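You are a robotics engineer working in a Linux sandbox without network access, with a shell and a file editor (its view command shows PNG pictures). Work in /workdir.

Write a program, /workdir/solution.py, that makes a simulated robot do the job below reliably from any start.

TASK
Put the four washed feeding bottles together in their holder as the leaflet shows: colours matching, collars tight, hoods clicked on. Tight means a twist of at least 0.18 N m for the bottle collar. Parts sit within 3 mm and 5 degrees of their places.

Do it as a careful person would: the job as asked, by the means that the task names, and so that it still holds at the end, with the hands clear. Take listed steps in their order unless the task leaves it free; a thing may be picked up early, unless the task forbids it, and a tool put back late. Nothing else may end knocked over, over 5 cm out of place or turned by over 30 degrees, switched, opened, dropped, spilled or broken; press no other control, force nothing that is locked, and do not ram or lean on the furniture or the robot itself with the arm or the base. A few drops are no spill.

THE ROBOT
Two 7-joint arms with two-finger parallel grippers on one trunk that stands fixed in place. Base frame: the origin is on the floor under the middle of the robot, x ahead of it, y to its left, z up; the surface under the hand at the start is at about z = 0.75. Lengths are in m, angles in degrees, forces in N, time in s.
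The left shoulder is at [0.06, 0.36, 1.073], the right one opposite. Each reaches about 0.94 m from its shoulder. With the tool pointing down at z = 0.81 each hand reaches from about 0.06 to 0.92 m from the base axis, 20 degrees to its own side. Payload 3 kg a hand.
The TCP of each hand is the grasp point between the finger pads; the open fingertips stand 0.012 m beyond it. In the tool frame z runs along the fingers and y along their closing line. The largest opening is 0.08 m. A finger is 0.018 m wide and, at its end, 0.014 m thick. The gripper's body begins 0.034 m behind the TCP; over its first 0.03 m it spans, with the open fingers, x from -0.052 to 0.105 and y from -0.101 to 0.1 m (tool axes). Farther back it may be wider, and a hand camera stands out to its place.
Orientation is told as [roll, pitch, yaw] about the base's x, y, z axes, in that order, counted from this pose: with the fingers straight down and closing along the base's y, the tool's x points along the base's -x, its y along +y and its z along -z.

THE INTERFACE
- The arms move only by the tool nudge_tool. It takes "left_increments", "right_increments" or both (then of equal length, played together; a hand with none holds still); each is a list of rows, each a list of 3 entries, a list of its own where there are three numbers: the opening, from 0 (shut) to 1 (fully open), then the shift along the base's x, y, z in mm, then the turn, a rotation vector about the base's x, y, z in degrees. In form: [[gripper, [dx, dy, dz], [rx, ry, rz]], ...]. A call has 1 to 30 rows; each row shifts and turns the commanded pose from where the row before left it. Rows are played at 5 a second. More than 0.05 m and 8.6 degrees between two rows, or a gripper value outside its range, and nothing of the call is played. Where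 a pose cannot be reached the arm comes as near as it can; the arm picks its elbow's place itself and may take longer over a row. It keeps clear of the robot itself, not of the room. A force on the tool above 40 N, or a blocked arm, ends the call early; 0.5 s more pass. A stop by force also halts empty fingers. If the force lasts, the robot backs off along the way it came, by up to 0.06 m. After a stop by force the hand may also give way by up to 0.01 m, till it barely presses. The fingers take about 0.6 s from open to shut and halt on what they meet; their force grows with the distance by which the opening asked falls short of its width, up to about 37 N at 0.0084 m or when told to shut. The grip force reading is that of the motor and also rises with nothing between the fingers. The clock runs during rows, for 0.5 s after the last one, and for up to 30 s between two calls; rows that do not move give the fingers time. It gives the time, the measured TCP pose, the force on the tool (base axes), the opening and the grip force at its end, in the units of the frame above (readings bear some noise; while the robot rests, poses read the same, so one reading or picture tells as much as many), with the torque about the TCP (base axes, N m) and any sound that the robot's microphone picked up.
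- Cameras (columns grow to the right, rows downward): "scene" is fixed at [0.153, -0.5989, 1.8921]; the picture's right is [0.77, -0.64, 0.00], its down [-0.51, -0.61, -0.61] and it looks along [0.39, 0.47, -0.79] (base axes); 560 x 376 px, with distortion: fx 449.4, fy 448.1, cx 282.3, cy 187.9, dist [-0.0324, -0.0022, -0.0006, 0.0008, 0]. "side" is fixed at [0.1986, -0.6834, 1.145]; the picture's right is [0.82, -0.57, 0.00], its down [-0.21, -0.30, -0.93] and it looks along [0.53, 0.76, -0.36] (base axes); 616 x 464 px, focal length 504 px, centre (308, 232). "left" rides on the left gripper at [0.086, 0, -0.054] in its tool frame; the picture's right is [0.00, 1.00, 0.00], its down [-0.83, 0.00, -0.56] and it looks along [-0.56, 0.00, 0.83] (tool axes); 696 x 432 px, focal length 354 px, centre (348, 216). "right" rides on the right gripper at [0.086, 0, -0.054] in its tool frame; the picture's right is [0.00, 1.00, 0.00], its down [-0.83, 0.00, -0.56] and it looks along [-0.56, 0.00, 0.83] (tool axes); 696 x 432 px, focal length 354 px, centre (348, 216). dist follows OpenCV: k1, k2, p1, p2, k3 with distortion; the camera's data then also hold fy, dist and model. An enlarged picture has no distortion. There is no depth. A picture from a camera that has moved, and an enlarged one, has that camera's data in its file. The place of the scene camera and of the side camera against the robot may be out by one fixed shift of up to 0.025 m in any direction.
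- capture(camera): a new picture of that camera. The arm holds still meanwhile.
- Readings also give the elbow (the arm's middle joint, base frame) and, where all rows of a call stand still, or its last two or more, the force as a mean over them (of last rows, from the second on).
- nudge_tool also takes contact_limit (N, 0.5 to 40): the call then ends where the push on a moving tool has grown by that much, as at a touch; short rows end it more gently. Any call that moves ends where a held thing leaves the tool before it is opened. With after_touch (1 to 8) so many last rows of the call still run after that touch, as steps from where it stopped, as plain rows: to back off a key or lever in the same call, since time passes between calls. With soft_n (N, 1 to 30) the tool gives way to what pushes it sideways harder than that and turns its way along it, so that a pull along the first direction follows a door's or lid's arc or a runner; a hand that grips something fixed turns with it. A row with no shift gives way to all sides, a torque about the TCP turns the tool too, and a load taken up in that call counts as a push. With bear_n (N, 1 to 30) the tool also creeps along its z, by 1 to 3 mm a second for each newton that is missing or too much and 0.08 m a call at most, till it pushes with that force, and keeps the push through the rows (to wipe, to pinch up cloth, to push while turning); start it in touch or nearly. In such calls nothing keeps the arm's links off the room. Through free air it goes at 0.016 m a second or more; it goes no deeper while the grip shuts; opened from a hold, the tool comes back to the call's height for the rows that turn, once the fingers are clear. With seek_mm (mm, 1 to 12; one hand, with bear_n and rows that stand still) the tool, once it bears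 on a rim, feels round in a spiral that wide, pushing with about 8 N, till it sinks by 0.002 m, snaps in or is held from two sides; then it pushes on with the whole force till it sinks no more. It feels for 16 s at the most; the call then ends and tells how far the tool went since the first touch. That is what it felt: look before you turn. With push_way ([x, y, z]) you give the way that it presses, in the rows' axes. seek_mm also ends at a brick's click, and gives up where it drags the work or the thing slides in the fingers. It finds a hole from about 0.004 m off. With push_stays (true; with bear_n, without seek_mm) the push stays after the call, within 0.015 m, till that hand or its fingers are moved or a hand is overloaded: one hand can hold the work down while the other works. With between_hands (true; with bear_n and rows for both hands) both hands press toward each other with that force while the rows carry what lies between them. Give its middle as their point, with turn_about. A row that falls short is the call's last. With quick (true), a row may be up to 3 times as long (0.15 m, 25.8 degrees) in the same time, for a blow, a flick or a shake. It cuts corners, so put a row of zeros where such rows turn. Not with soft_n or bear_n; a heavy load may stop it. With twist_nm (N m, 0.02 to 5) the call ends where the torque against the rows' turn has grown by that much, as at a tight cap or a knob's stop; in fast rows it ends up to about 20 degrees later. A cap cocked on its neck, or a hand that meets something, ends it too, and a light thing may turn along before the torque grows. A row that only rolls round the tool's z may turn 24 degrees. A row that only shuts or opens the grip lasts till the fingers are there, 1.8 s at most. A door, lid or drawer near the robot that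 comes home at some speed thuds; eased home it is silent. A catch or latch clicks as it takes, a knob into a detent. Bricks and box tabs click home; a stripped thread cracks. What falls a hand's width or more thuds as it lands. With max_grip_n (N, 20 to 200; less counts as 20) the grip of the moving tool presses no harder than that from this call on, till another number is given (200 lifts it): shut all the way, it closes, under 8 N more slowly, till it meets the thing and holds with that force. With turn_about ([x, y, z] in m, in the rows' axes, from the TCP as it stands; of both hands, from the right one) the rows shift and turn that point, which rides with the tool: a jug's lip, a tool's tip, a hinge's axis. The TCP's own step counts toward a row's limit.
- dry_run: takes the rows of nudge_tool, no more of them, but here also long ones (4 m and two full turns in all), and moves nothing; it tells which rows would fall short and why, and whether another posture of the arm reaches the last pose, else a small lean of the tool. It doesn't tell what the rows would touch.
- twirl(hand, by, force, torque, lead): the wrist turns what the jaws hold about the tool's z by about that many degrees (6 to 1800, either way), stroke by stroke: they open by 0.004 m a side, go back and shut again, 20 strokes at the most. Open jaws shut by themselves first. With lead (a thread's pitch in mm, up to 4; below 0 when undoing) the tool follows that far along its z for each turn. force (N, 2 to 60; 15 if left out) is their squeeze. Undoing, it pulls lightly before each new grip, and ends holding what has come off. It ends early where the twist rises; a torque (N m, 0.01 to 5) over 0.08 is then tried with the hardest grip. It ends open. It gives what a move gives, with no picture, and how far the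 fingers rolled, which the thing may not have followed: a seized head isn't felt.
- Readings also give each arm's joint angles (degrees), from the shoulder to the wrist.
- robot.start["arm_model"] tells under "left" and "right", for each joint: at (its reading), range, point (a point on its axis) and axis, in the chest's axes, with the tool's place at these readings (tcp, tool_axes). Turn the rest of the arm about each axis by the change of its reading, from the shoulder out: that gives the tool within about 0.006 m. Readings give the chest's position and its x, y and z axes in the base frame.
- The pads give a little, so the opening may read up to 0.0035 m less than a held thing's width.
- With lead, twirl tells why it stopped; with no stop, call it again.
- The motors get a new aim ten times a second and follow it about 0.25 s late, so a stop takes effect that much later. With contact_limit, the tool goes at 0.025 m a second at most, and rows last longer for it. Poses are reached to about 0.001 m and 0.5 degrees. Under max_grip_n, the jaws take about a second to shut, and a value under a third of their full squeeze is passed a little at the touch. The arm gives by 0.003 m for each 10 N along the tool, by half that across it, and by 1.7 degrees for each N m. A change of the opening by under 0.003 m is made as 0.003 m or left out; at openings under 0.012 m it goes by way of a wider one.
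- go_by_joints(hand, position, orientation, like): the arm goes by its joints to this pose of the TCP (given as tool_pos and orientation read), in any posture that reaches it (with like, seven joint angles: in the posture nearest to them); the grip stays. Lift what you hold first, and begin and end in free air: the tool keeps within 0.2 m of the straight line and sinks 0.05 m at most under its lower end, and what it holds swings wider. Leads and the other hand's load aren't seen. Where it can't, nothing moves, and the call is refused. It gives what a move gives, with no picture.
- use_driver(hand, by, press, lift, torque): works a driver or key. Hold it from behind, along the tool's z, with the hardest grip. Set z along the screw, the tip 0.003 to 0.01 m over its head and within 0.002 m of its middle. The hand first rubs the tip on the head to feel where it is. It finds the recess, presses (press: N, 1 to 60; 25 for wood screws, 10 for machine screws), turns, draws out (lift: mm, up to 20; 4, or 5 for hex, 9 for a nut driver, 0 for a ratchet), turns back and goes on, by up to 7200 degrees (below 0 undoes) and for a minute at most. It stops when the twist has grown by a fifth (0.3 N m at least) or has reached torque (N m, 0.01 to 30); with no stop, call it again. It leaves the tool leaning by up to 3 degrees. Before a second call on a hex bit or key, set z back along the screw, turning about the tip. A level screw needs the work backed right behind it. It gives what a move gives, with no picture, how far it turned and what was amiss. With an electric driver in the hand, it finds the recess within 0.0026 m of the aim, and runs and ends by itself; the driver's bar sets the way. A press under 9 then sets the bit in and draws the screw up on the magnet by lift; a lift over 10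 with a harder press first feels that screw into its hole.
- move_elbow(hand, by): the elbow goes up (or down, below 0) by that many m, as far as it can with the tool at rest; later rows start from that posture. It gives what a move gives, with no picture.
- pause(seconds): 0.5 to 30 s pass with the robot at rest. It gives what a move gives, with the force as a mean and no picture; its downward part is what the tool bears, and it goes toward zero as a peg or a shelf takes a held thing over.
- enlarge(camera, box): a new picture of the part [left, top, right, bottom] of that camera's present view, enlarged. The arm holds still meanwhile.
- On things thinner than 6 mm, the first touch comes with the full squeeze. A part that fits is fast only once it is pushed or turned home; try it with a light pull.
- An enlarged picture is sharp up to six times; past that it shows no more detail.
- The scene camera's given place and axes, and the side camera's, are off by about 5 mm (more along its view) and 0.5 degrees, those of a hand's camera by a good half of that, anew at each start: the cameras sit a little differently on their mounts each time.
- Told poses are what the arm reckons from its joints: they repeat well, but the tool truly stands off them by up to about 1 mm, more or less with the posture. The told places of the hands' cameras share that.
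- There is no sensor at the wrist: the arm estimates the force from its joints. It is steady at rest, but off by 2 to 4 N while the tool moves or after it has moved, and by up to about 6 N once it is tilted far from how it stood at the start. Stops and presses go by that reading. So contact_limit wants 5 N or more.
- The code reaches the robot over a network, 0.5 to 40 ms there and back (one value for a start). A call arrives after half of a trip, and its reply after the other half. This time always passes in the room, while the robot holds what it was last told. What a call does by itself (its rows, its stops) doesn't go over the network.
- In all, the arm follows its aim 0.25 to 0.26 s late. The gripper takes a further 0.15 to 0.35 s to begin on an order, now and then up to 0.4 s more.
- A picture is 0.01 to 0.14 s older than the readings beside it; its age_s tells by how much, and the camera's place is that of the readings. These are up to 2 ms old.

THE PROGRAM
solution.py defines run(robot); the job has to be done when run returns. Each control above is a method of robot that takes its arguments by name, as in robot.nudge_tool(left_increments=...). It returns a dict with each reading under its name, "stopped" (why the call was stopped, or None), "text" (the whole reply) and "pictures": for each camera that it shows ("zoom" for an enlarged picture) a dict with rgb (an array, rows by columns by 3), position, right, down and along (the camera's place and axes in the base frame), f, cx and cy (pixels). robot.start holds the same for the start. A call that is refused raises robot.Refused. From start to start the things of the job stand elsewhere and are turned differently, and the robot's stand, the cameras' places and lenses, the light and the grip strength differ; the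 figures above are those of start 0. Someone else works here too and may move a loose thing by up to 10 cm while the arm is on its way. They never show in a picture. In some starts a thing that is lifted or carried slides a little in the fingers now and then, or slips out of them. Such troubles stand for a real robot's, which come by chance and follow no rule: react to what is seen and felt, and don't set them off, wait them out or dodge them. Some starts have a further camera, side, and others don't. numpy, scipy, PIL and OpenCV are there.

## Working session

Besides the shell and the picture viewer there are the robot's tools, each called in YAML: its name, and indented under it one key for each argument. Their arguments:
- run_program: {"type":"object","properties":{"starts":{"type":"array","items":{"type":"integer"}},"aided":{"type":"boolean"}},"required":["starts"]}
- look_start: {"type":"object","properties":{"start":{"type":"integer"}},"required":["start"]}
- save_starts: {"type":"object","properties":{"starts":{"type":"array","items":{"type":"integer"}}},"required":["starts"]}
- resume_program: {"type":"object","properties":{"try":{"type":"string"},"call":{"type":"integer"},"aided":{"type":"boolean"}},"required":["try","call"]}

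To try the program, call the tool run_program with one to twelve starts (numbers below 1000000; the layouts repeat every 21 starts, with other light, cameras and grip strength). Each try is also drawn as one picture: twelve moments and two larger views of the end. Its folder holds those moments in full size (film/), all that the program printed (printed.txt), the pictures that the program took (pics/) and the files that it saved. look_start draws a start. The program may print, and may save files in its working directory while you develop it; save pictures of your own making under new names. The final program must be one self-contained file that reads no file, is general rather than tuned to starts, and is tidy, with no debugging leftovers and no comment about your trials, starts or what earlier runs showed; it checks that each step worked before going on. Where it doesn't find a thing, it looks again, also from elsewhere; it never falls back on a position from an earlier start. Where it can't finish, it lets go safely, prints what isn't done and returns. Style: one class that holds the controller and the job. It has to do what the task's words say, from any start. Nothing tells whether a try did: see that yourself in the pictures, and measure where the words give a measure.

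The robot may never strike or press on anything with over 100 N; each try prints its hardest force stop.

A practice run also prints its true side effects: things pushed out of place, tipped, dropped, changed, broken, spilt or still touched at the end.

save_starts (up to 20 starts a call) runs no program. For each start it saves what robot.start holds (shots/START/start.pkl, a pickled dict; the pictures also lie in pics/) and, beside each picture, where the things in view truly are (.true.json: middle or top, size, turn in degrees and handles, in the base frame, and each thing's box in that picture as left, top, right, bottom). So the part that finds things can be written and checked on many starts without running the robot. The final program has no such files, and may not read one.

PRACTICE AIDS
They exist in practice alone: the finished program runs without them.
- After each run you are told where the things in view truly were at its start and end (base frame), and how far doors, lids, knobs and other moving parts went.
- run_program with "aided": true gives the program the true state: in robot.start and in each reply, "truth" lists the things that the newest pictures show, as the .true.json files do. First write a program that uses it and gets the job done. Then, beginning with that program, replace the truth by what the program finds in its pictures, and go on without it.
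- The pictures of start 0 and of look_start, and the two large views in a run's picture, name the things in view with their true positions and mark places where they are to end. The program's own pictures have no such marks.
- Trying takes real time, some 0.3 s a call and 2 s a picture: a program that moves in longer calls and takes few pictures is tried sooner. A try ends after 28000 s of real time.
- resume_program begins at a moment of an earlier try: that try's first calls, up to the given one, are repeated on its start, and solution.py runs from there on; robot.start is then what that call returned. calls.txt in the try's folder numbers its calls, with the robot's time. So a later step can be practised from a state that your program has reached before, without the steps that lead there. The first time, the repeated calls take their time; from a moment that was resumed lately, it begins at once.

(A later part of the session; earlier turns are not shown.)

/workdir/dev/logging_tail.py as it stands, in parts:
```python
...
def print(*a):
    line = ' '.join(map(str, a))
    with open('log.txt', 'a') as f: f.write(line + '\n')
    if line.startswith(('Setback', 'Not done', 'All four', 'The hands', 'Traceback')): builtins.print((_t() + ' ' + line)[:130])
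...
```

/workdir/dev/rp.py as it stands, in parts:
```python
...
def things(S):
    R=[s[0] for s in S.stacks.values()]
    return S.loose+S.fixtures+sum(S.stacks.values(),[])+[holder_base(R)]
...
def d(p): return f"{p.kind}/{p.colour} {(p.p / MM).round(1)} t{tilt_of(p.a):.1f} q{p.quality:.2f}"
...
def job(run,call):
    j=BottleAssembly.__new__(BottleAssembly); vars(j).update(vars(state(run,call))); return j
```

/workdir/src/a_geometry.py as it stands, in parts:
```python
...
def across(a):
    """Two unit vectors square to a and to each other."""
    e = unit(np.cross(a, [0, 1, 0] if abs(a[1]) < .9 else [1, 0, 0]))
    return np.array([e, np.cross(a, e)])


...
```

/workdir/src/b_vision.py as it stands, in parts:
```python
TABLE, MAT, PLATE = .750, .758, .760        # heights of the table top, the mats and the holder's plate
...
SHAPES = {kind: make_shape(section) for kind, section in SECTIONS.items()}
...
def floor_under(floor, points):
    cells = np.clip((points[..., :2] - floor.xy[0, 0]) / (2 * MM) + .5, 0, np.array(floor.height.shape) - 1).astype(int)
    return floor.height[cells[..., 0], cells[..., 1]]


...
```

```bash
cd /workdir && sed -n 430,840p src/d_job.py
```

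```text
        row, column = np.unravel_index(costs.argmin(), costs.shape)
        hand, hold = list(SIDE)[row], HOLDS[part.kind][column]
        self.give_turn(hand)
        self.asked[hand] = .08
        p, R = self.hover(hand, hold, part, HOVER, look)
        self.asked[hand] = hold.grip.clear
        self.move(hand, (p + HOVER * UP, R))
        if self.descend(hand, p + .03 * UP, R, .01) < 4 * MM:
            self.settle(hand, p + .03 * UP, R)
            if self.descend(hand, p, R) < 2.5 * MM and fits(hold.grip, self.grip(hand, hold.grip.ask)):
                return hand, hold
        self.failed.append((hand, p, R))
        self.let_go(hand, hold.grip.clear)
        raise RuntimeError(f'the {hand} hand missed the {part.colour} {part.kind}')

    def let_go(self, hand, opening):
        self.held[hand] = None
        self.grip(hand, opening)
        self.rise(hand, HOVER)
        self.grip(hand, .08)

    def take(self, part, costs):
        """Pick a part up; gives the hand that holds it."""
        hand, hold = self.close_on(part, costs)
        p, R = self.pose(hand)
        a, centre = unit(part.a @ R * [1, 0, 1]), (middle(part) - p) @ R * [1, 0, 1]
        self.held[hand] = Record(kind=part.kind, colour=part.colour, grip=hold.grip, origin=(p, R), a=a,
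                                 p=centre - a * SHAPES[part.kind].height / 2)
        self.loose = without(self.loose, [part])
        self.rise(hand, HOVER)
        self.check_held(hand, self.look(hand))
        return hand

    def set_down(self, hand, rest):
        """Put the held part on the table."""
        def look(view):
            self.check_held(hand, view)
            return rest

        grip = self.held[hand].grip
        p, R = self.hover(hand, self.held[hand], rest, .03, look)
        self.settle(hand, p + .02 * UP, R)
        self.descend(hand, p, R)
        self.loose.append(rest)
        self.let_go(hand, grip.clear)

    def insert(self, hand, colour):
        """Put the held part in its place on a bottle or in its ring."""
        def look(view):
            self.follow_stack(colour, view, [self.check_held(hand, view)])
            if kind == 'collar' and self.stacks[colour][-1].quality < .17:
                self.failed.append((hand, *view.tool))
                raise RuntimeError(f'the teat does not show on the {colour} bottle')
            return self.seat(kind, colour)

        kind, grip = self.held[hand].kind, self.held[hand].grip
        top = max(part.p[2] + SHAPES[part.kind].height for part in self.stacks[colour])
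        lift = top - self.seat(kind, colour).p[2] + .015
        for _ in range(3):
            p, R = self.hover(hand, self.held[hand], self.seat(kind, colour), lift, look)
            for _ in range(2):
                self.settle(hand, p + (lift - .008) * UP, R)
            if self.lower_in(hand, p, R):
                break
            self.rise(hand, p[2] + lift - self.pose(hand)[0][2])
        else:
            self.failed.append((hand, p, R))
            raise RuntimeError(f'the {kind} does not go onto the {colour} place')
        self.leave(hand, grip, kind, colour)

    def leave(self, hand, grip, kind, colour):
        """Let go of a part in its place, a hood once it is pressed home, and check that it sits there."""
        if kind == 'hood' and self.press_home(hand):
            self.clicked.add(colour)
        part = self.seat(kind, colour)
        self.loose.append(part)
        self.let_go(hand, grip.clear)
        self.check_seated(hand, part, colour)
        if kind == 'hood' and colour not in self.clicked:
            raise RuntimeError(f'the {colour} hood did not click')
        self.count_in(part, colour)

    def lower_in(self, hand, p, R):
        """Lower the held part into its place; tells whether it may be let go."""
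        hold = self.held[hand]
        if hold.kind == 'teat':             # a squeezed teat is too narrow for the tube's knob, so the grip is eased
            if self.descend(hand, p + .011 * UP, R) > 3 * MM:
                return False
            self.held[hand] = None
            self.grip(hand, hold.grip.width + MM)
            self.descend(hand, p, R)
            return True
        above = self.descend(hand, p, R)
        if hold.kind == 'tube':             # its stem is in the bottle by then, and its cone guides it home
            return above < .015
        for feeling in {}, {'seek_mm': 3}:
            if 3 * MM < self.pose(hand)[0][2] - p[2] < .025:
                self.play(hand, [STILL] * 6, bear_n=7, push_way=[0, 0, -1], **feeling)
        return self.pose(hand)[0][2] - p[2] < 4 * MM

    def check_seated(self, hand, part, colour):
        view = self.look(hand)
        self.follow_stack(colour, view)
        refine(part, [view], self.things(), 3 * MM, (2, 2, 2, 4, 4, 4))
        if part.quality < (.38 if part.kind == 'teat' else .27) or not self.sits_right(part, colour):
            raise RuntimeError(f'the {part.kind} does not sit right on the {colour} place')

    def press_home(self, hand):
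        """Push the held hood down till it clicks; tells whether it did."""
        self.grip(hand, 0)
        for force in 22, 26, 30:
            if 'snap' not in self.heard:
                self.play(hand, [STILL] * 10, bear_n=force, push_way=[0, 0, -1])
        self.play(hand, [STILL] * 8, bear_n=1, push_way=[0, 0, -1])
        return 'snap' in self.heard

    def mount(self, kind):
        """Bring the easiest part of this kind to its place, or else one to where it can be taken better."""
        weak = [np.inf if hold.makeshift else 0 for hold in HOLDS[kind]]
        for part in self.loose:             # a hood that is on but not home would lift its bottle, so it is only pressed
            if part.kind == kind == 'hood' and np.linalg.norm(part.p - self.seat(kind, part.colour).p) < .012:
                hand, hold = self.close_on(part, self.hold_costs(part) + weak)
                self.loose = without(self.loose, [part])
                return self.leave(hand, hold.grip, kind, part.colour)
        seats = [(colour, self.hold_costs(self.seat(kind, colour)) + weak) for colour in COLOURS if kind not in self.mounted[colour]]
        parts = [(part, self.hold_costs(part)) for part in self.loose if part.kind == kind]
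        plans = [[(np.min(first + last), np.min(first), part, colour, first, last)
                  for (part, first), (colour, last) in zip(parts, order)] for order in permutations(seats)
                 if all(part.colour == TINTS.get(kind, colour) for (part, _), (colour, _) in zip(parts, order))]
        if not parts:
            raise RuntimeError(f'a {kind} is not to be seen')
        plan = min(plans, key=lambda plan: sum(min(job[0], 30) for job in plan))
        cost, _, part, colour, first, last = min(plan, key=lambda job: job[:2])
        if first.min() == np.inf:
            return self.make_way(part)
        detour = self.resting_place(part, first, last) if cost > 10 else (np.inf,)
        if cost < detour[0]:
            self.insert(self.take(part, first + last), colour)
        else:
            self.shift(part, *detour)

    def make_way(self, part):
        """Move another part away that keeps the hands from this one."""
        nearest = sorted(self.loose, key=lambda other: np.linalg.norm(other.p - part.p))
        other = next(other for k, other in enumerate(nearest)
                     if self.hold_costs(part, without(self.things(), nearest[k + 1:])).min() == np.inf)
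        if other is part:
            self.roll_free(part)
        else:
            self.put_aside(other, make_box(part.p, np.eye(3), (.35, .2, .1)))

    def roll_free(self, part):
        """Roll a part that the hands can't get at to where they can."""
        things = without(self.things(), [part])
        plans = [(rate(self.arms[hand], p, R, 0, things, [], self.floor).max(), hand, p, R, rolled)
                 for p, R, rolled in rolls(part, things) for hand in SIDE]
        plans = [(cost + self.hold_costs(plan[-1], things).min(), *plan) for cost, *plan in plans if cost < np.inf]
        cost, hand, p, R, _ = min(plans, key=lambda plan: plan[0], default=[np.inf] * 5)
        if cost == np.inf:
            raise RuntimeError(f'the {part.colour} {part.kind} is out of reach')
        self.give_turn(hand)
        self.asked[hand] = 0
        self.travel(hand, p[0] + HOVER * UP, R[0])
        if self.descend(hand, p[0], R[0]) < 3 * MM:
            self.move(hand, *zip(p[1:], R[1:]), length=2 * MM, contact_limit=7)
        self.let_go(hand, 0)
        self.survey()

    def clear_holder(self):
        """Move the parts away from the holder that could no longer be taken once the bottles stand in it."""
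        for part in [part for part in self.loose if part.kind != 'bottle' and gap_to(work_room(self.rings()), part.p) < .05]:
            stacks = sum([stack_up(ring, STEPS[:STEPS.index(part.kind) + 1]) for ring in self.rings()], [])
            if self.hold_costs(part, self.fixtures + stacks).min() > self.hold_costs(part).min() + 8:
                self.put_aside(part)

    def put_aside(self, part, *avoid):
        """Move a part out of the hands' way."""
        self.shift(part, *self.resting_place(part, self.hold_costs(part), avoid=[work_room(self.rings()), *avoid]))

    def shift(self, part, cost, rest, costs):
        """Move a part to a resting place on the table."""
        if cost == np.inf:
            raise RuntimeError(f'there is no way to move the {part.colour} {part.kind}')
        self.set_down(self.take(part, costs), rest)

    # ---- the collars

    def make_room(self):
        """Slide the empty holder a little if both hands could not otherwise work on each bottle."""
        move = holder_shift(self.arms, self.rings(), self.loose, self.fixtures, self.floor, self.slid)
        if move is None or not np.any(move):
            return
        ring, centre, (shift, twist) = self.rings()[1], self.centre(), move
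        hand, hold = self.close_on(ring, self.hold_costs(ring))
        p, R = self.pose(hand)
        for _ in range(3):
            if self.move(hand, (centre + shift + turn(twist) @ (p - centre), turn(twist) @ R), length=3 * MM, contact_limit=12):
                break
        twist = rotvec(self.pose(hand)[1] @ R.T) * UP
        shift_parts(self.rings(), (self.pose(hand)[0] - p) * [1, 1, 0], twist, p)
        self.square_rings()
        self.slid += self.centre() - centre, twist
        self.let_go(hand, hold.grip.clear)
        if not self.follow_holder([self.look(hand)], 4 * MM):
            raise RuntimeError('the holder did not follow the hand')

    def over_collar(self, hand, colour, R):
        """Look at a bottle from above and put the open fingers round its collar; gives the place of the TCP."""
        self.asked[hand] = .08
        self.travel(hand, at_height(self.stacks[colour][1].p[:2], PLATE + COLLAR_GRIP + HOVER), R)
        p = at_height(self.follow_stack(colour, self.look(hand))[:2], PLATE + COLLAR_GRIP)
        self.asked[hand] = GRIPS['collar'][0].clear
        for _ in range(2):
            self.settle(hand, p + .035 * UP, R)
        if self.descend(hand, p, R) > 3 * MM:
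            self.rise(hand, HOVER)
            raise RuntimeError(f'something is in the way at the {colour} collar')
        return p

    def run_down(self, colour):
        """Screw a collar down its thread, till it goes no lower and the bottle turns with it."""
        foot, grip = self.stacks[colour][1].p, GRIPS['collar'][0]
        hand = min(SIDE, key=lambda hand: np.linalg.norm(foot - self.arms[hand].point[1]))
        R = tool_axes(np.degrees(bearing(self.arms[hand], foot) + SIDE[hand] * self.arms[hand].limits[6].mean()) + 127)
        self.give_turn(hand)
        p = self.over_collar(hand, colour, R) + MM * UP
        for stroke in range(6):
            self.move(hand, (p, R))
            self.grip(hand, 0)
            self.play(hand, [STILL] * 4, bear_n=6)
            high = self.pose(hand)[0][2]
            self.play(hand, [([0, 0, 0], [0, 0, -8.4])] * 30, bear_n=6)
            sunk, p = high - self.pose(hand)[0][2], at_height(self.pose(hand)[0][:2], p[2])
            self.play(hand, [([0, 0, 2], [0, 0, 0])])
            self.grip(hand, grip.clear)
            self.move(hand, (p, self.pose(hand)[1]))
            if stroke > 1 and sunk < 1.2 * MM:
                break
        self.let_go(hand, grip.clear)
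        collar = self.stacks[colour][-1]
        collar.p = at_height(collar.p[:2], PLATE + SEATS['collar'])
        self.screwed.add(colour)

    def clear_front(self):
        """Move the parts away that stand where a hand has to go to hold a bottle from the side."""
        for part in [part for part in self.loose if gap_to(work_room(self.rings()), part.p) < .05]:
            if any(stance(self.arms, self.stacks, colour, self.fixtures + [part], self.floor)[0] >
                   stance(self.arms, self.stacks, colour, self.fixtures, self.floor)[0] + 1
                   for colour in COLOURS if colour not in self.tight):
                self.put_aside(part)

    def twist(self, hand):
        """Turn the gripped collar against the other hand till both feel it tight; tells whether they did."""
        def torques():
            return np.array([self.state[hand + '_torque'][2], -self.state[OTHER[hand] + '_torque'][2]])

        self.play(hand, [STILL] * 5)
        before, firm = torques(), 0
        for _ in range(12):
            if self.play(hand, [([0, 0, 0], [0, 0, -1])] * 2 + [STILL] * 3):
                return False
            felt = torques() - before
            firm += felt.mean() > 2 * TIGHT and felt.min() > 1.4 * TIGHT
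            if firm == 4:
                return True
        return False

    def hold_still(self, hand, colour, angle):
        """Grip a bottle from the side, with the hand along this heading."""
        p, R = (column[0] for column in side_poses(self.stacks[colour], np.array([angle])))
        behind = p - .06 * R[:, 2] * [1, 1, 0]
        if hand not in self.level:
            self.park(OTHER[hand])
            self.park(hand)
            self.level.add(hand)
            if not self.change_posture(hand, at_height(behind[:2], 1.07), R, SIDE_POSTURE):
                raise RuntimeError(f'the {hand} arm finds no way to the {colour} bottle')
        self.move(hand, *self.route(hand, behind + .13 * UP, R))
        self.follow_stack(colour, self.look(hand))
        p = side_poses(self.stacks[colour], np.array([angle]))[0][0]
        self.asked[hand] = .066
        self.settle(hand, p + .125 * UP, R)
        if self.descend(hand, p, R, 5 * MM) > 4 * MM or not fits(GRIPS['bottle'][0], self.grip(hand, 0)):
            raise RuntimeError(f'the {hand} hand missed the {colour} bottle')

    def tighten(self):
        """Tighten the easiest collar that is left, with one hand holding its bottle still."""
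        stances = {colour: stance(self.arms, self.stacks, colour, self.loose + self.fixtures, self.floor)
                   for colour in COLOURS if colour not in self.tight}
        colour = min(stances, key=lambda colour: stances[colour][0] - 2 * (stances[colour][1] in self.level))
        _, steady, angle = stances[colour]
        if steady is None:
            raise RuntimeError(f'there is no room to hold the {colour} bottle')
        self.hold_still(steady, colour, angle)
        hand, R = OTHER[steady], tool_axes(angle + 192)
        self.move(hand, (at_height(self.stacks[colour][1].p[:2], 1.06), R))
        p = self.over_collar(hand, colour, R)
        for _ in range(4):
            self.move(hand, (p, R))
            self.grip(hand, 0)
            if self.twist(hand):
                self.tight.add(colour)
            self.grip(hand, GRIPS['collar'][0].clear)
            if colour in self.tight:
                break
        self.free_hands()
        self.park(hand)
        if colour not in self.tight:
            self.screwed.discard(colour)
            raise RuntimeError(f'the {colour} collar did not get tight')

    def free_hands(self):
        """Open both hands and lift them clear, the one on the collar first."""
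        for hand in sorted(SIDE, key=lambda hand: hand in self.level):
            height = self.pose(hand)[0][2]
            if not self.held[hand] and height < .94:
                self.grip(hand, min(self.state[hand + '_gripper_width'] + .012, .08) if self.asked[hand] < .05 else self.asked[hand])
                self.rise(hand, (.95 if hand in self.level else 1.06) - height)

    # ---- the job

    def left_to_do(self):
        """The steps that are not done, in the leaflet's order."""
        steps = []
        for kind in STEPS:
            steps += [(kind, colour) for colour in COLOURS if kind not in self.mounted[colour]]
            if kind == 'collar':
                steps += [('tightening', colour) for colour in COLOURS if colour not in self.tight]
        return steps

    def next_step(self):
        step, self.heard = self.left_to_do()[0][0], ''
        unscrewed = [colour for colour in COLOURS if 'collar' in self.mounted[colour] and colour not in self.screwed]
        if step != 'tightening' or unscrewed:
            for hand in list(self.level):
                self.park(OTHER[hand])
                self.park(hand)
        if unscrewed:
            self.run_down(unscrewed[0])
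        elif step == 'tightening':
            if not self.level:
                self.clear_front()
            self.tighten()
        else:
            self.mount(step)
        if 'thud' in self.heard:
            raise RuntimeError('something has fallen')

    def put_down(self, hand):
        """Get rid of the held part, on a free place of the table or else where it was taken from."""
        (p, R), hold = self.pose(hand), self.held[hand]
        first, holds = np.full((2, len(HOLDS[hold.kind])), np.inf), HOLDS[hold.kind]
        first[list(SIDE).index(hand), np.argmax([(other.grip is hold.grip) * (2 + other.a @ hold.a) for other in holds])] = 0
        rest = self.resting_place(make_part(hold.kind, hold.colour, p + R @ hold.p, R @ hold.a), first)[1]
        with suppress(RuntimeError):
            if rest:
                self.set_down(hand, rest)
        if self.held[hand]:
            self.line_up(hand, *hold.origin)
            self.settle(hand, hold.origin[0] + .03 * UP, hold.origin[1])
            self.descend(hand, *hold.origin)
            self.let_go(hand, hold.grip.clear)

    def let_go_safely(self):
        """Put down whatever is held, and take the hands out of the way."""
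        self.free_hands()
        for hand in SIDE:
            if self.held[hand]:
                self.put_down(hand)
        for hand in sorted(SIDE, key=lambda hand: hand in self.level):
            self.park(hand)

    def get_bearings(self):
        """Find out how things stand, at the start and after a setback."""
        self.let_go_safely()
        self.survey()
        if self.wanted() and self.tours == 1:
            self.survey()
        if not any(self.mounted.values()):
            self.make_room()
            self.clear_holder()

    def run(self):
        tries, known = [], False
        while self.left_to_do() and tries.count(self.left_to_do()) < TRIES:
            tries.append(self.left_to_do())
            for arm in self.arms.values():
                arm.bend = BENDS[tries.count(tries[-1]) > 4]
            try:
                if not known:
                    self.get_bearings()
                known = True
                self.next_step()
            except (RuntimeError, self.robot.Refused) as trouble:
                print('Setback:', trouble)
                known = False
        try:
            self.let_go_safely()
        except (RuntimeError, self.robot.Refused) as trouble:
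            print('The hands could not be cleared:', trouble)
        left = ', '.join(f'{step} ({colour})' for step, colour in self.left_to_do())
        print(f'Not done: {left}' if left else 'All four bottles are put together.')


def run(robot):
    BottleAssembly(robot).run()
```

```bash
cd /workdir && sed -n 255,345p src/b_vision.py; cat dev/rp.py; cat dev/logging_tail.py
```

```text
        far = np.linalg.norm(to_eye, axis=1)
        pixels = project(view, middles)
        inside = np.all(np.abs(pixels - view.centre) < view.centre + 10, 1)
        elevation = np.minimum(np.degrees(np.arccos(np.clip(np.sum(to_eye * axes, 1) / far, -1, 1))) // 8, 21)
        group = np.where(inside, elevation * 10 + np.round(np.log(far / .1) / np.log(1.5)).clip(0, 5), -1).astype(int)
        for key in np.unique(group[inside]):
            rows = group == key
            Q = probes(SHAPES[kind], *divmod(key, 10)) @ np.float32(facing(axes[rows], to_eye[rows]) @ view.axes.T)
            Q -= np.float32(to_eye[rows] @ view.axes.T)[:, None]
            inner, outer = np.split(sample(image, Q[..., :2] / Q[..., 2:] * view.f + np.float32(view.centre)), 2, 1)
            visible = inner[..., 2] * outer[..., 2]
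            total[rows] += np.mean(visible * inner[..., 1] * np.clip((inner[..., 0] - outer[..., 0]) / 10, 0, 1), 1)
            seen[rows] += np.mean(visible, 1)
    return total / seen


def grid(centre, reach, step):
    x, y = (np.arange(-r, r + step / 2, step) for r in np.broadcast_to(reach, 2))
    return np.stack(np.meshgrid(x + centre[0], y + centre[1], indexing='ij'), -1)


def at_height(xy, z):
    return np.concatenate([xy, np.full(xy.shape[:-1] + (1,), z)], -1)


def mosaic(views, masks, images, points):
    """The mean over the views of what their images show at these points, and how many views see each."""
    total = count = 0
    for view, mask, image in zip(views, masks, images):
        values = sample(np.dstack([image * mask, mask]).astype(np.float32), project(view, points))
        total, count = total + values[..., 0], count + values[..., 1]
    return total / np.maximum(count, 1), count


def standing_out(view, colour):
    """Where a patch of the colour, no bigger than a part, stands out from what lies around it."""
    strength, fits = cv2.split(colour_map(view, colour))
    size = int(view.f * (.045 if colour in ('white', 'amber') else .075) / max(view.eye[2] - MAT, .1))
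    return fits * (cv2.morphologyEx(strength, cv2.MORPH_TOPHAT, np.ones((size, size), np.uint8)) > 7)


def climb(kind, colour, views, masks, centre, axis):
    """The part that matches best near a pose, with its score."""
    random, half = np.random.default_rng(0), SHAPES[kind].height / 2
    for size in (4, 3, 2, 1.5, 1):
        steps = random.normal(size=(120, 6)) * size * (random.random((120, 6)) < .6)
        steps[0] = 0
        steps[:, 2] *= len(views) > 1
        middles = centre + steps[:, :3] * MM
        axes = unit(axis + steps[:, 3:] * (kind != 'ring') * MM / max(half, .02))
        scores = match(kind, colour, views, masks, middles, axes)
        centre, axis = middles[scores.argmax()], axes[scores.argmax()]
    part = make_part(kind, colour, centre - axis * half, axis)
    part.score = scores.max()
    return part


def search(kind, colour, views, masks, centre, reach, tilts=(0,), count=1, known=()):
    """For each tilt, the likeliest parts of this kind and colour that rest on the table within reach of the centre."""
    shape, xy, found = SHAPES[kind], grid(centre, reach, 3 * MM), []
    patches = [standing_out(view, colour) for view in views]
    for tilt in tilts:
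        turns = max(1, round(np.sin(np.radians(tilt)) * (12 + shape.height * 300)))
        ways = unit(heading(np.arange(turns) * 2 * np.pi / turns) * np.sin(np.radians(tilt)) + UP * np.cos(np.radians(tilt)))
        for floor in FLOORS.get((kind, tilt), [TABLE + 4 * MM]):
            points = at_height(xy, floor + depth_below(kind, ways[0]) + ways[0, 2] * shape.height / 2)
            thick = UP * 27 * MM * (kind == 'tube' and not tilt)
            share, seen = mosaic(views, masks, patches, points + thick)
            width = 3 if kind == 'tube' and tilt else 17 if kind in ('ring', 'collar') else int(shape.radius / 3e-3)
            share = cv2.blur(share * (seen > 0), (width, width))
            for other in known:
                share[gap_to(other, points) < .3 * shape.radius * (kind != 'tube')] = 0
            cells = points[share > max(.08, np.sort(share, None)[-min(share.size, 1200 if tilt else 4000)])]
            middles, axes = np.repeat(cells, turns, 0), np.tile(ways, (len(cells), 1))
            scores = match(kind, colour, views, masks, middles, axes)
            for _ in range(count):
                if scores.max(initial=0) > .2:
                    best = scores.argmax()
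                    found.append(climb(kind, colour, views, masks, middles[best], axes[best]))
                    scores[np.linalg.norm(middles - middles[best], axis=1) < .025] = 0
    return found


def search_perched(kind, colour, views, masks, tops):
    """For each of these base points, the likeliest part of this kind and colour that rests there, straight or askew."""
    random, half, found = np.random.default_rng(0), SHAPES[kind].height / 2, []
    for top in tops:
        size = random.random((1500, 1)) * (np.arange(1500) > 0)[:, None]
        axes = unit(UP + size * random.normal(size=(1500, 3)) * [.4, .4, 0])
        middles = top + half * axes + size * random.normal([0, 0, .008], .007, (1500, 3))
        best = match(kind, colour, views, masks, middles, axes).argmax()
import sys,os; os.environ['OMP_NUM_THREADS']=os.environ['OPENBLAS_NUM_THREADS']='1'
sys.path.insert(0,'/workdir/dev')
from vt import *
import json,copy
def state(run,call):
    S={}
    for f in sorted(glob.glob(f'/workdir/runs/{run}/state_*.pkl')):
        if int(f[-8:-4])<=call: S.update(pickle.load(open(f,'rb')))
    if 'floor' not in S:
        F=[f for f in sorted(glob.glob(f'/workdir/runs/{run}/floor_*.pkl')) if int(f[-8:-4])<=call]
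        S['floor']=pickle.load(open(F[-1],'rb')) if F else pickle.load(open(f"/tmp/scene{105+int(run.split('start')[1])%21}.pkl",'rb'))[3]
    return Record(**S)
def view(run,call,S=None):
    S=S or state(run,call); V=pickle.load(open(f'/workdir/runs/{run}/views.pkl','rb'))
    caps=[int(l.split()[0]) for l in open(f'/workdir/runs/{run}/calls.txt') if l.split()[-1]=='capture']
    pics=[f for f in sorted(glob.glob(f'/workdir/runs/{run}/pics/*.png'),key=lambda f:int(f.split('/')[-1].split('_')[0])) if not f.split('/')[-1].startswith('000')]
    f=pics[caps.index(call)-len(caps)]; P=json.load(open(f[:-3]+'json')); P['rgb']=cv2.imread(f)[...,::-1].copy()
    hand,tool,opening=V[call]; v=make_view(P,S.lenses[hand],tool,opening); v.hand=hand; return v
def things(S):
    R=[s[0] for s in S.stacks.values()]
    return S.loose+S.fixtures+sum(S.stacks.values(),[])+[holder_base(R)]
def nearest(S,p,kind=None): return min([x for x in S.loose if kind in(None,x.kind)],key=lambda x:np.linalg.norm(x.p[:2]-p[:2]))
def d(p): return f"{p.kind}/{p.colour} {(p.p / MM).round(1)} t{tilt_of(p.a):.1f} q{p.quality:.2f}"
def show(ims,n=2,scale=1): sheet(ims,'/tmp/a.png',n,scale)
exec(compile(open('/workdir/src/d_job.py').read(),'/workdir/src/d_job.py','exec'))
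def job(run,call):
    j=BottleAssembly.__new__(BottleAssembly); vars(j).update(vars(state(run,call))); return j


# ================= development logging =================
import pickle, time, traceback, os
np.set_printoptions(precision=4, suppress=True, linewidth=200)
_J = Record(job=None, n=0, calls=0, quiet=0, t0=time.time(), worst={})
import builtins
def print(*a):
    line = ' '.join(map(str, a))
    with open('log.txt', 'a') as f: f.write(line + '\n')
    if line.startswith(('Setback', 'Not done', 'All four', 'The hands', 'Traceback')): builtins.print((_t() + ' ' + line)[:130])
def _t(): return f"[{_J.calls} t{_J.job.state['clock']:.0f}]"
def _d(p): return f"{p.kind}/{p.colour} {(p.p / MM).round(1)} t{tilt_of(p.a):.0f} q{p.quality:.2f}"
def _draw(v, parts, name):
    im = np.clip(v.rgb * v.lens.gain, 0, 255).astype(np.uint8)
    for p in parts:
        if p.kind == 'box': continue
        P, N, T, s = outline(p, v.eye, max(1.5 * MM, np.linalg.norm(p.p - v.eye) / 70)); k = ~hidden(P, v.eye, [o for o in parts if o is not p and o.kind != 'box'])
        for (x, y), f in zip(project(v, P[k]), s[k]):
            if abs(x) < 3000 and abs(y) < 3000: cv2.circle(im, (int(x * 16), int(y * 16)), 12, (255, 0, 0) if f else (0, 255, 255), -1, cv2.LINE_AA, 4)
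    cv2.putText(im, name, (4, 16), 0, .55, (255, 0, 255), 2)
    cv2.imwrite(f'v_{name}.jpg', im[..., ::-1], [cv2.IMWRITE_JPEG_QUALITY, 80])
class _Counted:
    def __init__(s, r): s.r = r; s.start = r.start; s.Refused = r.Refused
    def __getattr__(s, n):
        def f(**k):
            _J.calls += 1; r = getattr(s.r, n)(**k)
            _J.text = r['text']
            if r.get('truth'): _J.truth = r['truth']
            if n not in ('capture', 'dry_run'):
                with open('trace.txt', 'a') as f: f.write(f"{_J.calls} {n} {r['clock']:.1f} " + ' | '.join(' '.join(str(r[h + c]) for c in ('_tool_pos', '_orientation', '_joint angles', '_elbow', '_force', '_torque', '_gripper_width', '_grasp_force')) for h in SIDE if h + '_increments' in k or k.get('hand') == h) + '\n')
            return r
        return f
def _truth(p):
    T = [t for t in getattr(_J, 'truth', []) if {'bottle': 'feeding', 'ring': 'xx'}.get(p.kind, p.kind) in t['name']]
    if not T: return ''
    t = min(T, key=lambda t: np.linalg.norm(middle(p) - t['centre'])); e = (middle(p) - t['centre']) / MM
    return f" ERR {e.round(1)} tilt {t['tilt']}" if np.linalg.norm(e) < 25 else ''
class Logged(BottleAssembly):
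    def __init__(s, robot):
        super().__init__(_Counted(robot)); _J.job = s; s.last = None; s.inhand = []
    def call(s, control, **k):
        st = super().call(control, **k)
        if st or s.state.get('heard'):
            h = k.get('hand') or [h for h in SIDE if h + '_increments' in k][0]
            print(_t(), '   stop', (st or '')[:130].split('; the comm')[0], s.state.get('heard'), s.state[h + '_tool_pos'], 'F', s.state[h + '_force'], 'w', s.state[h + '_gripper_width'])
        return st
    def flush(s):
        if s.last:
            v, name = s.last; s.last = None; _draw(v, s.loose + sum(s.stacks.values(), []) + s.inhand, name); s.inhand = []
    def play(s, hand, steps, **k):
        s.flush(); r = super().play(hand, steps, **k)
        if 'bear_n' in k: print(_t(), '   bear', k, s.state[hand + '_tool_pos'], 'F', s.state[hand + '_force'], 'w', s.state[hand + '_gripper_width'], [l[:200] for l in s.state['text'].split('\n') if not l.startswith(('left', 'right', 'chest', 'clock', 'truth'))] if 'seek_mm' in k else '')
        return r
    def look(s, hand):
        v = super().look(hand); v.n = _J.calls; v.hand = hand; s.last = v, f'{_J.calls:04d}'
        _J.views[v.n] = (hand, v.tool, v.opening); return v
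    def get_bearings(s):
        s.bearings = getattr(s, 'bearings', 0) + 1
        if s.bearings > 9 or time.time() - _J.t0 > 5400: raise KeyboardInterrupt
        super().get_bearings()
    def tour(s):
        s.views = super().tour(); return s.views
    def survey(s):
        t = time.process_time(); super().survey()
        print(_t(), 'SURVEY', s.centre(), len(s.fixtures) - 3, 'blocks; wanted', s.wanted(), f'cpu {time.process_time() - t:.0f}', [(l.shift / MM).round(1) for l in s.lenses.values()])
        print('   weak:', [_d(p) + f' s{getattr(p, "score", 0):.2f}' for p in s.loose if p.quality < .35 or getattr(p, 'score', 1) < .65])
        for v in s.views: _draw(v, s.loose + sum(s.stacks.values(), []), f'{v.n:04d}')
        s.last = None; s.dump()
    def dump(s):
        pickle.dump({k: v for k, v in vars(s).items() if k not in ('robot', 'state', 'views', 'last', 'inhand', 'floor') and not callable(v)}, open(f'state_{_J.calls:04d}.pkl', 'wb'))
        if _J.floor is not s.floor: pickle.dump(s.floor, open(f'floor_{_J.calls:04d}.pkl', 'wb')); _J.floor = s.floor
        pickle.dump(_J.views, open('views.pkl', 'wb'))
    def next_step(s):
        s.flush(); s.dump(); print(_t(), 'STEP', s.left_to_do()[0][0], f'wall {time.time() - _J.t0:.0f} cpu {time.process_time():.0f}')
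        try: super().next_step()
        except Exception: s.flush(); s.dump(); print(_t(), 'FAILED'); raise
    def close_on(s, part, costs):
        row, column = np.unravel_index(costs.argmin(), costs.shape); hand, hold = list(SIDE)[row], HOLDS[part.kind][column]
        was = middle(part); print(_t(), ' take', hand, _d(part), f'slant {np.degrees(np.arctan2(hold.a[0], -hold.a[2])):.0f} w{hold.grip.width}')
        try: return super().close_on(part, costs)
        finally: print(_t(), '   seen', _d(part), 'moved', ((middle(part) - was) / MM).round(1), _truth(part), 'tool', s.state[hand + '_orientation'], 'w', s.state[hand + '_gripper_width'], s.state[hand + '_grasp_force'])
    def check_held(s, hand, view):
        h = s.held[hand]; p, a = h.p, h.a; global fit_held; keep = fit_held; got = []
        def spy(*k): got.append(keep(*k)); s.inhand = [got[0]]; return got[0]
        fit_held = spy
        try: part = super().check_held(hand, view)
        except RuntimeError: print(_t(), '   lost', _d(got[0]), view.opening, s.state[hand + '_grasp_force']); raise
        finally: fit_held = keep
        part.quality = got[0].quality
        print(_t(), f'   held d{((h.p - p) / MM).round(1)} da{np.degrees(np.cross(a, h.a)).round(1)} q{part.quality:.2f} w{view.opening} f{s.state[hand + "_grasp_force"]}', _truth(part)); return part
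    def follow_stack(s, colour, view, around=()):
        k = s.stacks[colour]; was = k[len(k) > 1].p; p = super().follow_stack(colour, view, around)
        print(_t(), f'   stack {colour} {(p / MM).round(1)} d{((p - was) / MM).round(1)} off-ring {((p - k[0].p) / MM).round(1)[:2]} q', [round(float(x.quality), 2) for x in k], _truth(k[len(k) > 1])); return p
    def descend(s, hand, p, R, *a):
        r = super().descend(hand, p, R, *a)
        if a and r < .003: return r
        print(_t(), f'   down {((s.pose(hand)[0] - p) / MM).round(1)} F', s.state[hand + '_force'], f'tilt {tilt_of(-R[:, 2]):.0f}'); return r
    def check_seated(s, hand, part, colour):
        try: super().check_seated(hand, part, colour)
        finally: print(_t(), '   seated', _d(part), 'off', ((part.p - s.seat(part.kind, colour).p) / MM).round(1), _truth(part))
    def settle(s, hand, p, R):
        try: super().settle(hand, p, R)
        except RuntimeError: print(_t(), '   SHORT', p, Rotation.from_matrix(R @ DOWNWARD).as_euler('xyz', degrees=True).round(), s.state[hand + '_tool_pos'], s.state[hand + '_orientation'], s.state[hand + '_joint angles']); raise
    def reaches(s, hand, poses):
        r = super().reaches(hand, poses)
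        if not r: print(_t(), '   DRY', hand, poses[-1][0], Rotation.from_matrix(poses[-1][1] @ DOWNWARD).as_euler('xyz', degrees=True).round(), _J.text[:260])
        return r
    def change_posture(s, hand, *a):
        was = s.state[hand + '_joint angles']; r = super().change_posture(hand, *a); print(_t(), '   posture', hand, was, s.state[hand + '_joint angles'] if r else 'REFUSED'); return r
    def set_down(s, hand, rest):
        print(_t(), ' set down', _d(rest)); super().set_down(hand, rest)
    def make_room(s):
        c = s.centre(); super().make_room(); print(_t(), 'ROOM', ((s.centre() - c) / MM).round(1), [round(float(stance(s.arms, {k: stack_up(v[0], ('bottle', 'teat')) for k, v in s.stacks.items()}, c, s.fixtures, s.floor)[0]), 1) for c in COLOURS])
    def twist(s, hand):
        log, play = [], s.play
        def spy(*a, **k):
            r = play(*a, **k); log.append((s.state[hand + '_torque'][2], s.state[OTHER[hand] + '_torque'][2])); return r
        log.append((s.state[hand + '_torque'][2], s.state[OTHER[hand] + '_torque'][2])); s.play = spy
        try: r = super().twist(hand)
        finally: del s.play
        print(_t(), '   twist', hand, r, log, 'F', s.state[hand + '_force'], s.state[OTHER[hand] + '_force'], s.state[OTHER[hand] + '_joint angles']); return r
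class Short(Logged):
    def left_to_do(s): return [x for x in super().left_to_do() if x[1] == s.only]
    def mount(s, kind):
        last = s.hold_costs(s.seat(kind, s.only)) + [np.inf if hold.makeshift else 0 for hold in HOLDS[kind]]
        part, first = min([(p, s.hold_costs(p)) for p in s.loose if p.kind == kind and p.colour == TINTS.get(kind, s.only)], key=lambda x: np.min(x[1] + last))
        if first.min() == np.inf: s.make_way(part)
        elif np.min(first + last) < 14: s.insert(s.take(part, first + last), s.only)
        else: s.shift(part, *s.resting_place(part, first, last))
    def tighten(s):
        rest = set(COLOURS) - {s.only}; s.tight |= rest
        try: super().tighten()
        finally: s.tight -= rest
    def clear_front(s):
        rest = set(COLOURS) - {s.only}; s.tight |= rest
        try: super().clear_front()
        finally: s.tight -= rest
def run(robot):
    _J.views = {}; _J.floor = None
    job = Logged(robot)
    if os.path.exists('/workdir/dev/SHORT'):
        job = Short(robot); job.only = COLOURS[int(robot.start['right_tool_pos'][0] * 1e4) % 4]; print('ONLY', job.only, os.getcwd())
    if os.path.exists('/workdir/dev/SURVEY_ONLY'):
        job.let_go_safely(); job.survey()
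        if job.wanted(): job.survey()
        try: exec(open('/workdir/dev/SURVEY_ONLY').read(), globals() | {'job': job})
        except Exception: print(traceback.format_exc())
        job.flush()
        pickle.dump(getattr(_J, 'truth', None), open('truth.pkl', 'wb')); print(_t(), 'END', f'wall {time.time() - _J.t0:.0f} cpu {time.process_time():.0f}'); return
    if RESUME:
        import glob
        for f in sorted(glob.glob(f'/workdir/runs/{RESUME[0]}/state_*.pkl')):
            if int(f[-8:-4]) <= RESUME[1]: vars(job).update(pickle.load(open(f, 'rb')))
        floors = [f for f in sorted(glob.glob(f'/workdir/runs/{RESUME[0]}/floor_*.pkl')) if int(f[-8:-4]) <= RESUME[1]]
        job.floor = pickle.load(open(floors[-1], 'rb')) if floors else pickle.load(open('/tmp/scene105.pkl', 'rb'))[3]
        _J.calls = RESUME[1]
        for k, n in enumerate(('let_go_safely', 'survey') if RESUME[1] > 0 and not os.path.exists('/workdir/dev/RESURVEY') else ()):
            def once(k=k, n=n): delattr(job, n)
            setattr(job, n, once)
    try: job.run()
    except (Exception, KeyboardInterrupt): print(traceback.format_exc())
    job.flush(); job.dump(); print(_t(), 'END', f'wall {time.time() - _J.t0:.0f} cpu {time.process_time():.0f}')
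```

```bash
cd /workdir && cat > dev/top.py <<'EOF'
def top(j,c,r=.2,px=700,extra=(),pts=()):
    im=np.full((px,px,3),255,np.uint8); k=px/2/r
    f=lambda P:np.round(np.stack([px/2-(P[...,1]-c[1])*k,px/2-(P[...,0]-c[0])*k],-1)).astype(np.int32)
    yy,xx=np.mgrid[:px,:px]; W=np.stack([c[0]+(px/2-yy)/k,c[1]+(px/2-xx)/k],-1)
    im[floor_under(j.floor,W)>TABLE]=215
    for t in j.things()+list(extra):
        if t.kind=='box':
            if t.half[0]<.9: cv2.polylines(im,[cv2.convexHull(f(t.points))],True,(0,0,0),1)
            if .2<t.half[0]<.9:
                P=t.p+np.array([[-1,-1,1],[1,-1,1]])*t.half@t.axes; cv2.line(im,tuple(map(int,f(P[0]))),tuple(map(int,f(P[1]))),(0,0,255),2)
            continue
        an=np.linspace(0,6.28,24); C=np.c_[np.cos(an),np.sin(an)]@across(t.a); rims=[t.p+z*t.a+rr*C for rr,z in SHAPES[t.kind].corners]
        for a,b in zip(rims,rims[1:]): cv2.polylines(im,[cv2.convexHull(f(np.vstack([a,b])))],True,(255,0,0) if t.kind=='tube' else (0,140,0),1)
    for P,col in pts:
        for q in f(np.reshape(P,(-1,3))): cv2.circle(im,tuple(map(int,q)),2,col,-1)
    return im
EOF
cat > /tmp/u1.py <<'EOF'
from rp import *
exec(open('/workdir/dev/top.py').read())
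ims=[]
for run,call in ('037_start324',470),('037_start328',560):
    j=job(run,call); T=[p for p in j.loose if p.kind=='tube']
    for t in T: print(d(t),t.a.round(2))
    ims.append(top(j,T[0].p,.2,600))
    print([ (f.p.round(3),f.axes[0].round(2)) for f in j.fixtures])
cv2.imwrite('/tmp/a.png',np.hstack(ims)[...,::-1])
EOF
cp /tmp/u1.py dev/_t.py; ./py dev/_t.py; ls runs/037_start324 | head -30; tail -25 runs/037_start324/log.txt
```

```text
tube/white [883.2 223.4 754.5] t78.8 q0.50 [ 0.52 -0.83  0.19]
[(array([1.046, 0.03 , 0.854]), array([-0.12, -0.99,  0.  ])), (array([0.759, 0.679, 1.259]), array([1., 0., 0.])), (array([ 0.759, -0.761,  1.259]), array([1., 0., 0.])), (array([0.575, 0.193, 0.792]), array([1.  , 0.05, 0.  ])), (array([0.655, 0.197, 0.792]), array([1.  , 0.05, 0.  ])), (array([0.735, 0.201, 0.792]), array([1.  , 0.05, 0.  ])), (array([0.815, 0.205, 0.792]), array([1.  , 0.05, 0.  ]))]
tube/white [717.8 -71.1 754.1] t78.4 q0.56 [ 0.95 -0.22  0.2 ]
[(array([ 0.945, -0.032,  0.854]), array([-0.12, -0.99,  0.  ])), (array([0.673, 0.696, 1.26 ]), array([1., 0., 0.])), (array([ 0.673, -0.744,  1.26 ]), array([1., 0., 0.])), (array([0.705, 0.214, 0.792]), array([-1.  , -0.03,  0.  ])), (array([0.625, 0.212, 0.792]), array([-1.  , -0.03,  0.  ])), (array([0.545, 0.209, 0.792]), array([-1.  , -0.03,  0.  ])), (array([0.465, 0.207, 0.792]), array([-1.  , -0.03,  0.  ]))]
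calls.txt
film
film.png
floor_0039.pkl
floor_0091.pkl
floor_0312.pkl
floor_0404.pkl
floor_0470.pkl
floor_0506.pkl
floor_0542.pkl
floor_0578.pkl
floor_0614.pkl
log.txt
pics
printed.txt
solution.py
state_0039.pkl
state_0091.pkl
state_0107.pkl
state_0133.pkl
state_0159.pkl
state_0185.pkl
state_0215.pkl
state_0241.pkl
state_0267.pkl
state_0275.pkl
state_0312.pkl
state_0344.pkl
state_0358.pkl
state_0404.pkl
[578 t1109] SURVEY [ 0.7588 -0.0408  0.76  ] 4 blocks; wanted [] cpu 33 [array([-2.6,  3.5,  5.3]), array([ 0.4, -0.4, -0.9])]
   weak: []
[578 t1109] STEP tube wall 1965 cpu 355
[578 t1109] FAILED
Setback: the white tube is out of reach
[580 t1146]    posture left [-33.4, -53.9, 19.8, 149.2, 16.2, 83.0, -23.5] [-5.6, -50.2, -0.3, 149.7, -0.1, 80.3, -5.8]
[598 t1170]    posture right [-15.1, 36.0, 35.3, 79.6, -36.4, 44.0, -149.8] [-5.8, -50.1, 0.0, 149.6, -0.1, 80.4, -5.8]
[614 t1188] SURVEY [ 0.7585 -0.0407  0.76  ] 4 blocks; wanted [] cpu 38 [array([-2.5,  3.5,  5.3]), array([ 0.6, -0.4, -0.7])]
   weak: []
[614 t1188] STEP tube wall 2133 cpu 395
[614 t1188] FAILED
Setback: the white tube is out of reach
Traceback (most recent call last):
  File "solution.py", line 2024, in run
    try: job.run()
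         ~~~~~~~^^
  File "solution.py", line 1846, in run
    self.get_bearings()
    ~~~~~~~~~~~~~~~~~^^
  File "solution.py", line 1923, in get_bearings
    if s.bearings > 9 or time.time() - _J.t0 > 5400: raise KeyboardInterrupt
                                                     ^^^^^^^^^^^^^^^^^^^^^^^
KeyboardInterrupt

[614 t1188] END wall 2135 cpu 397
```

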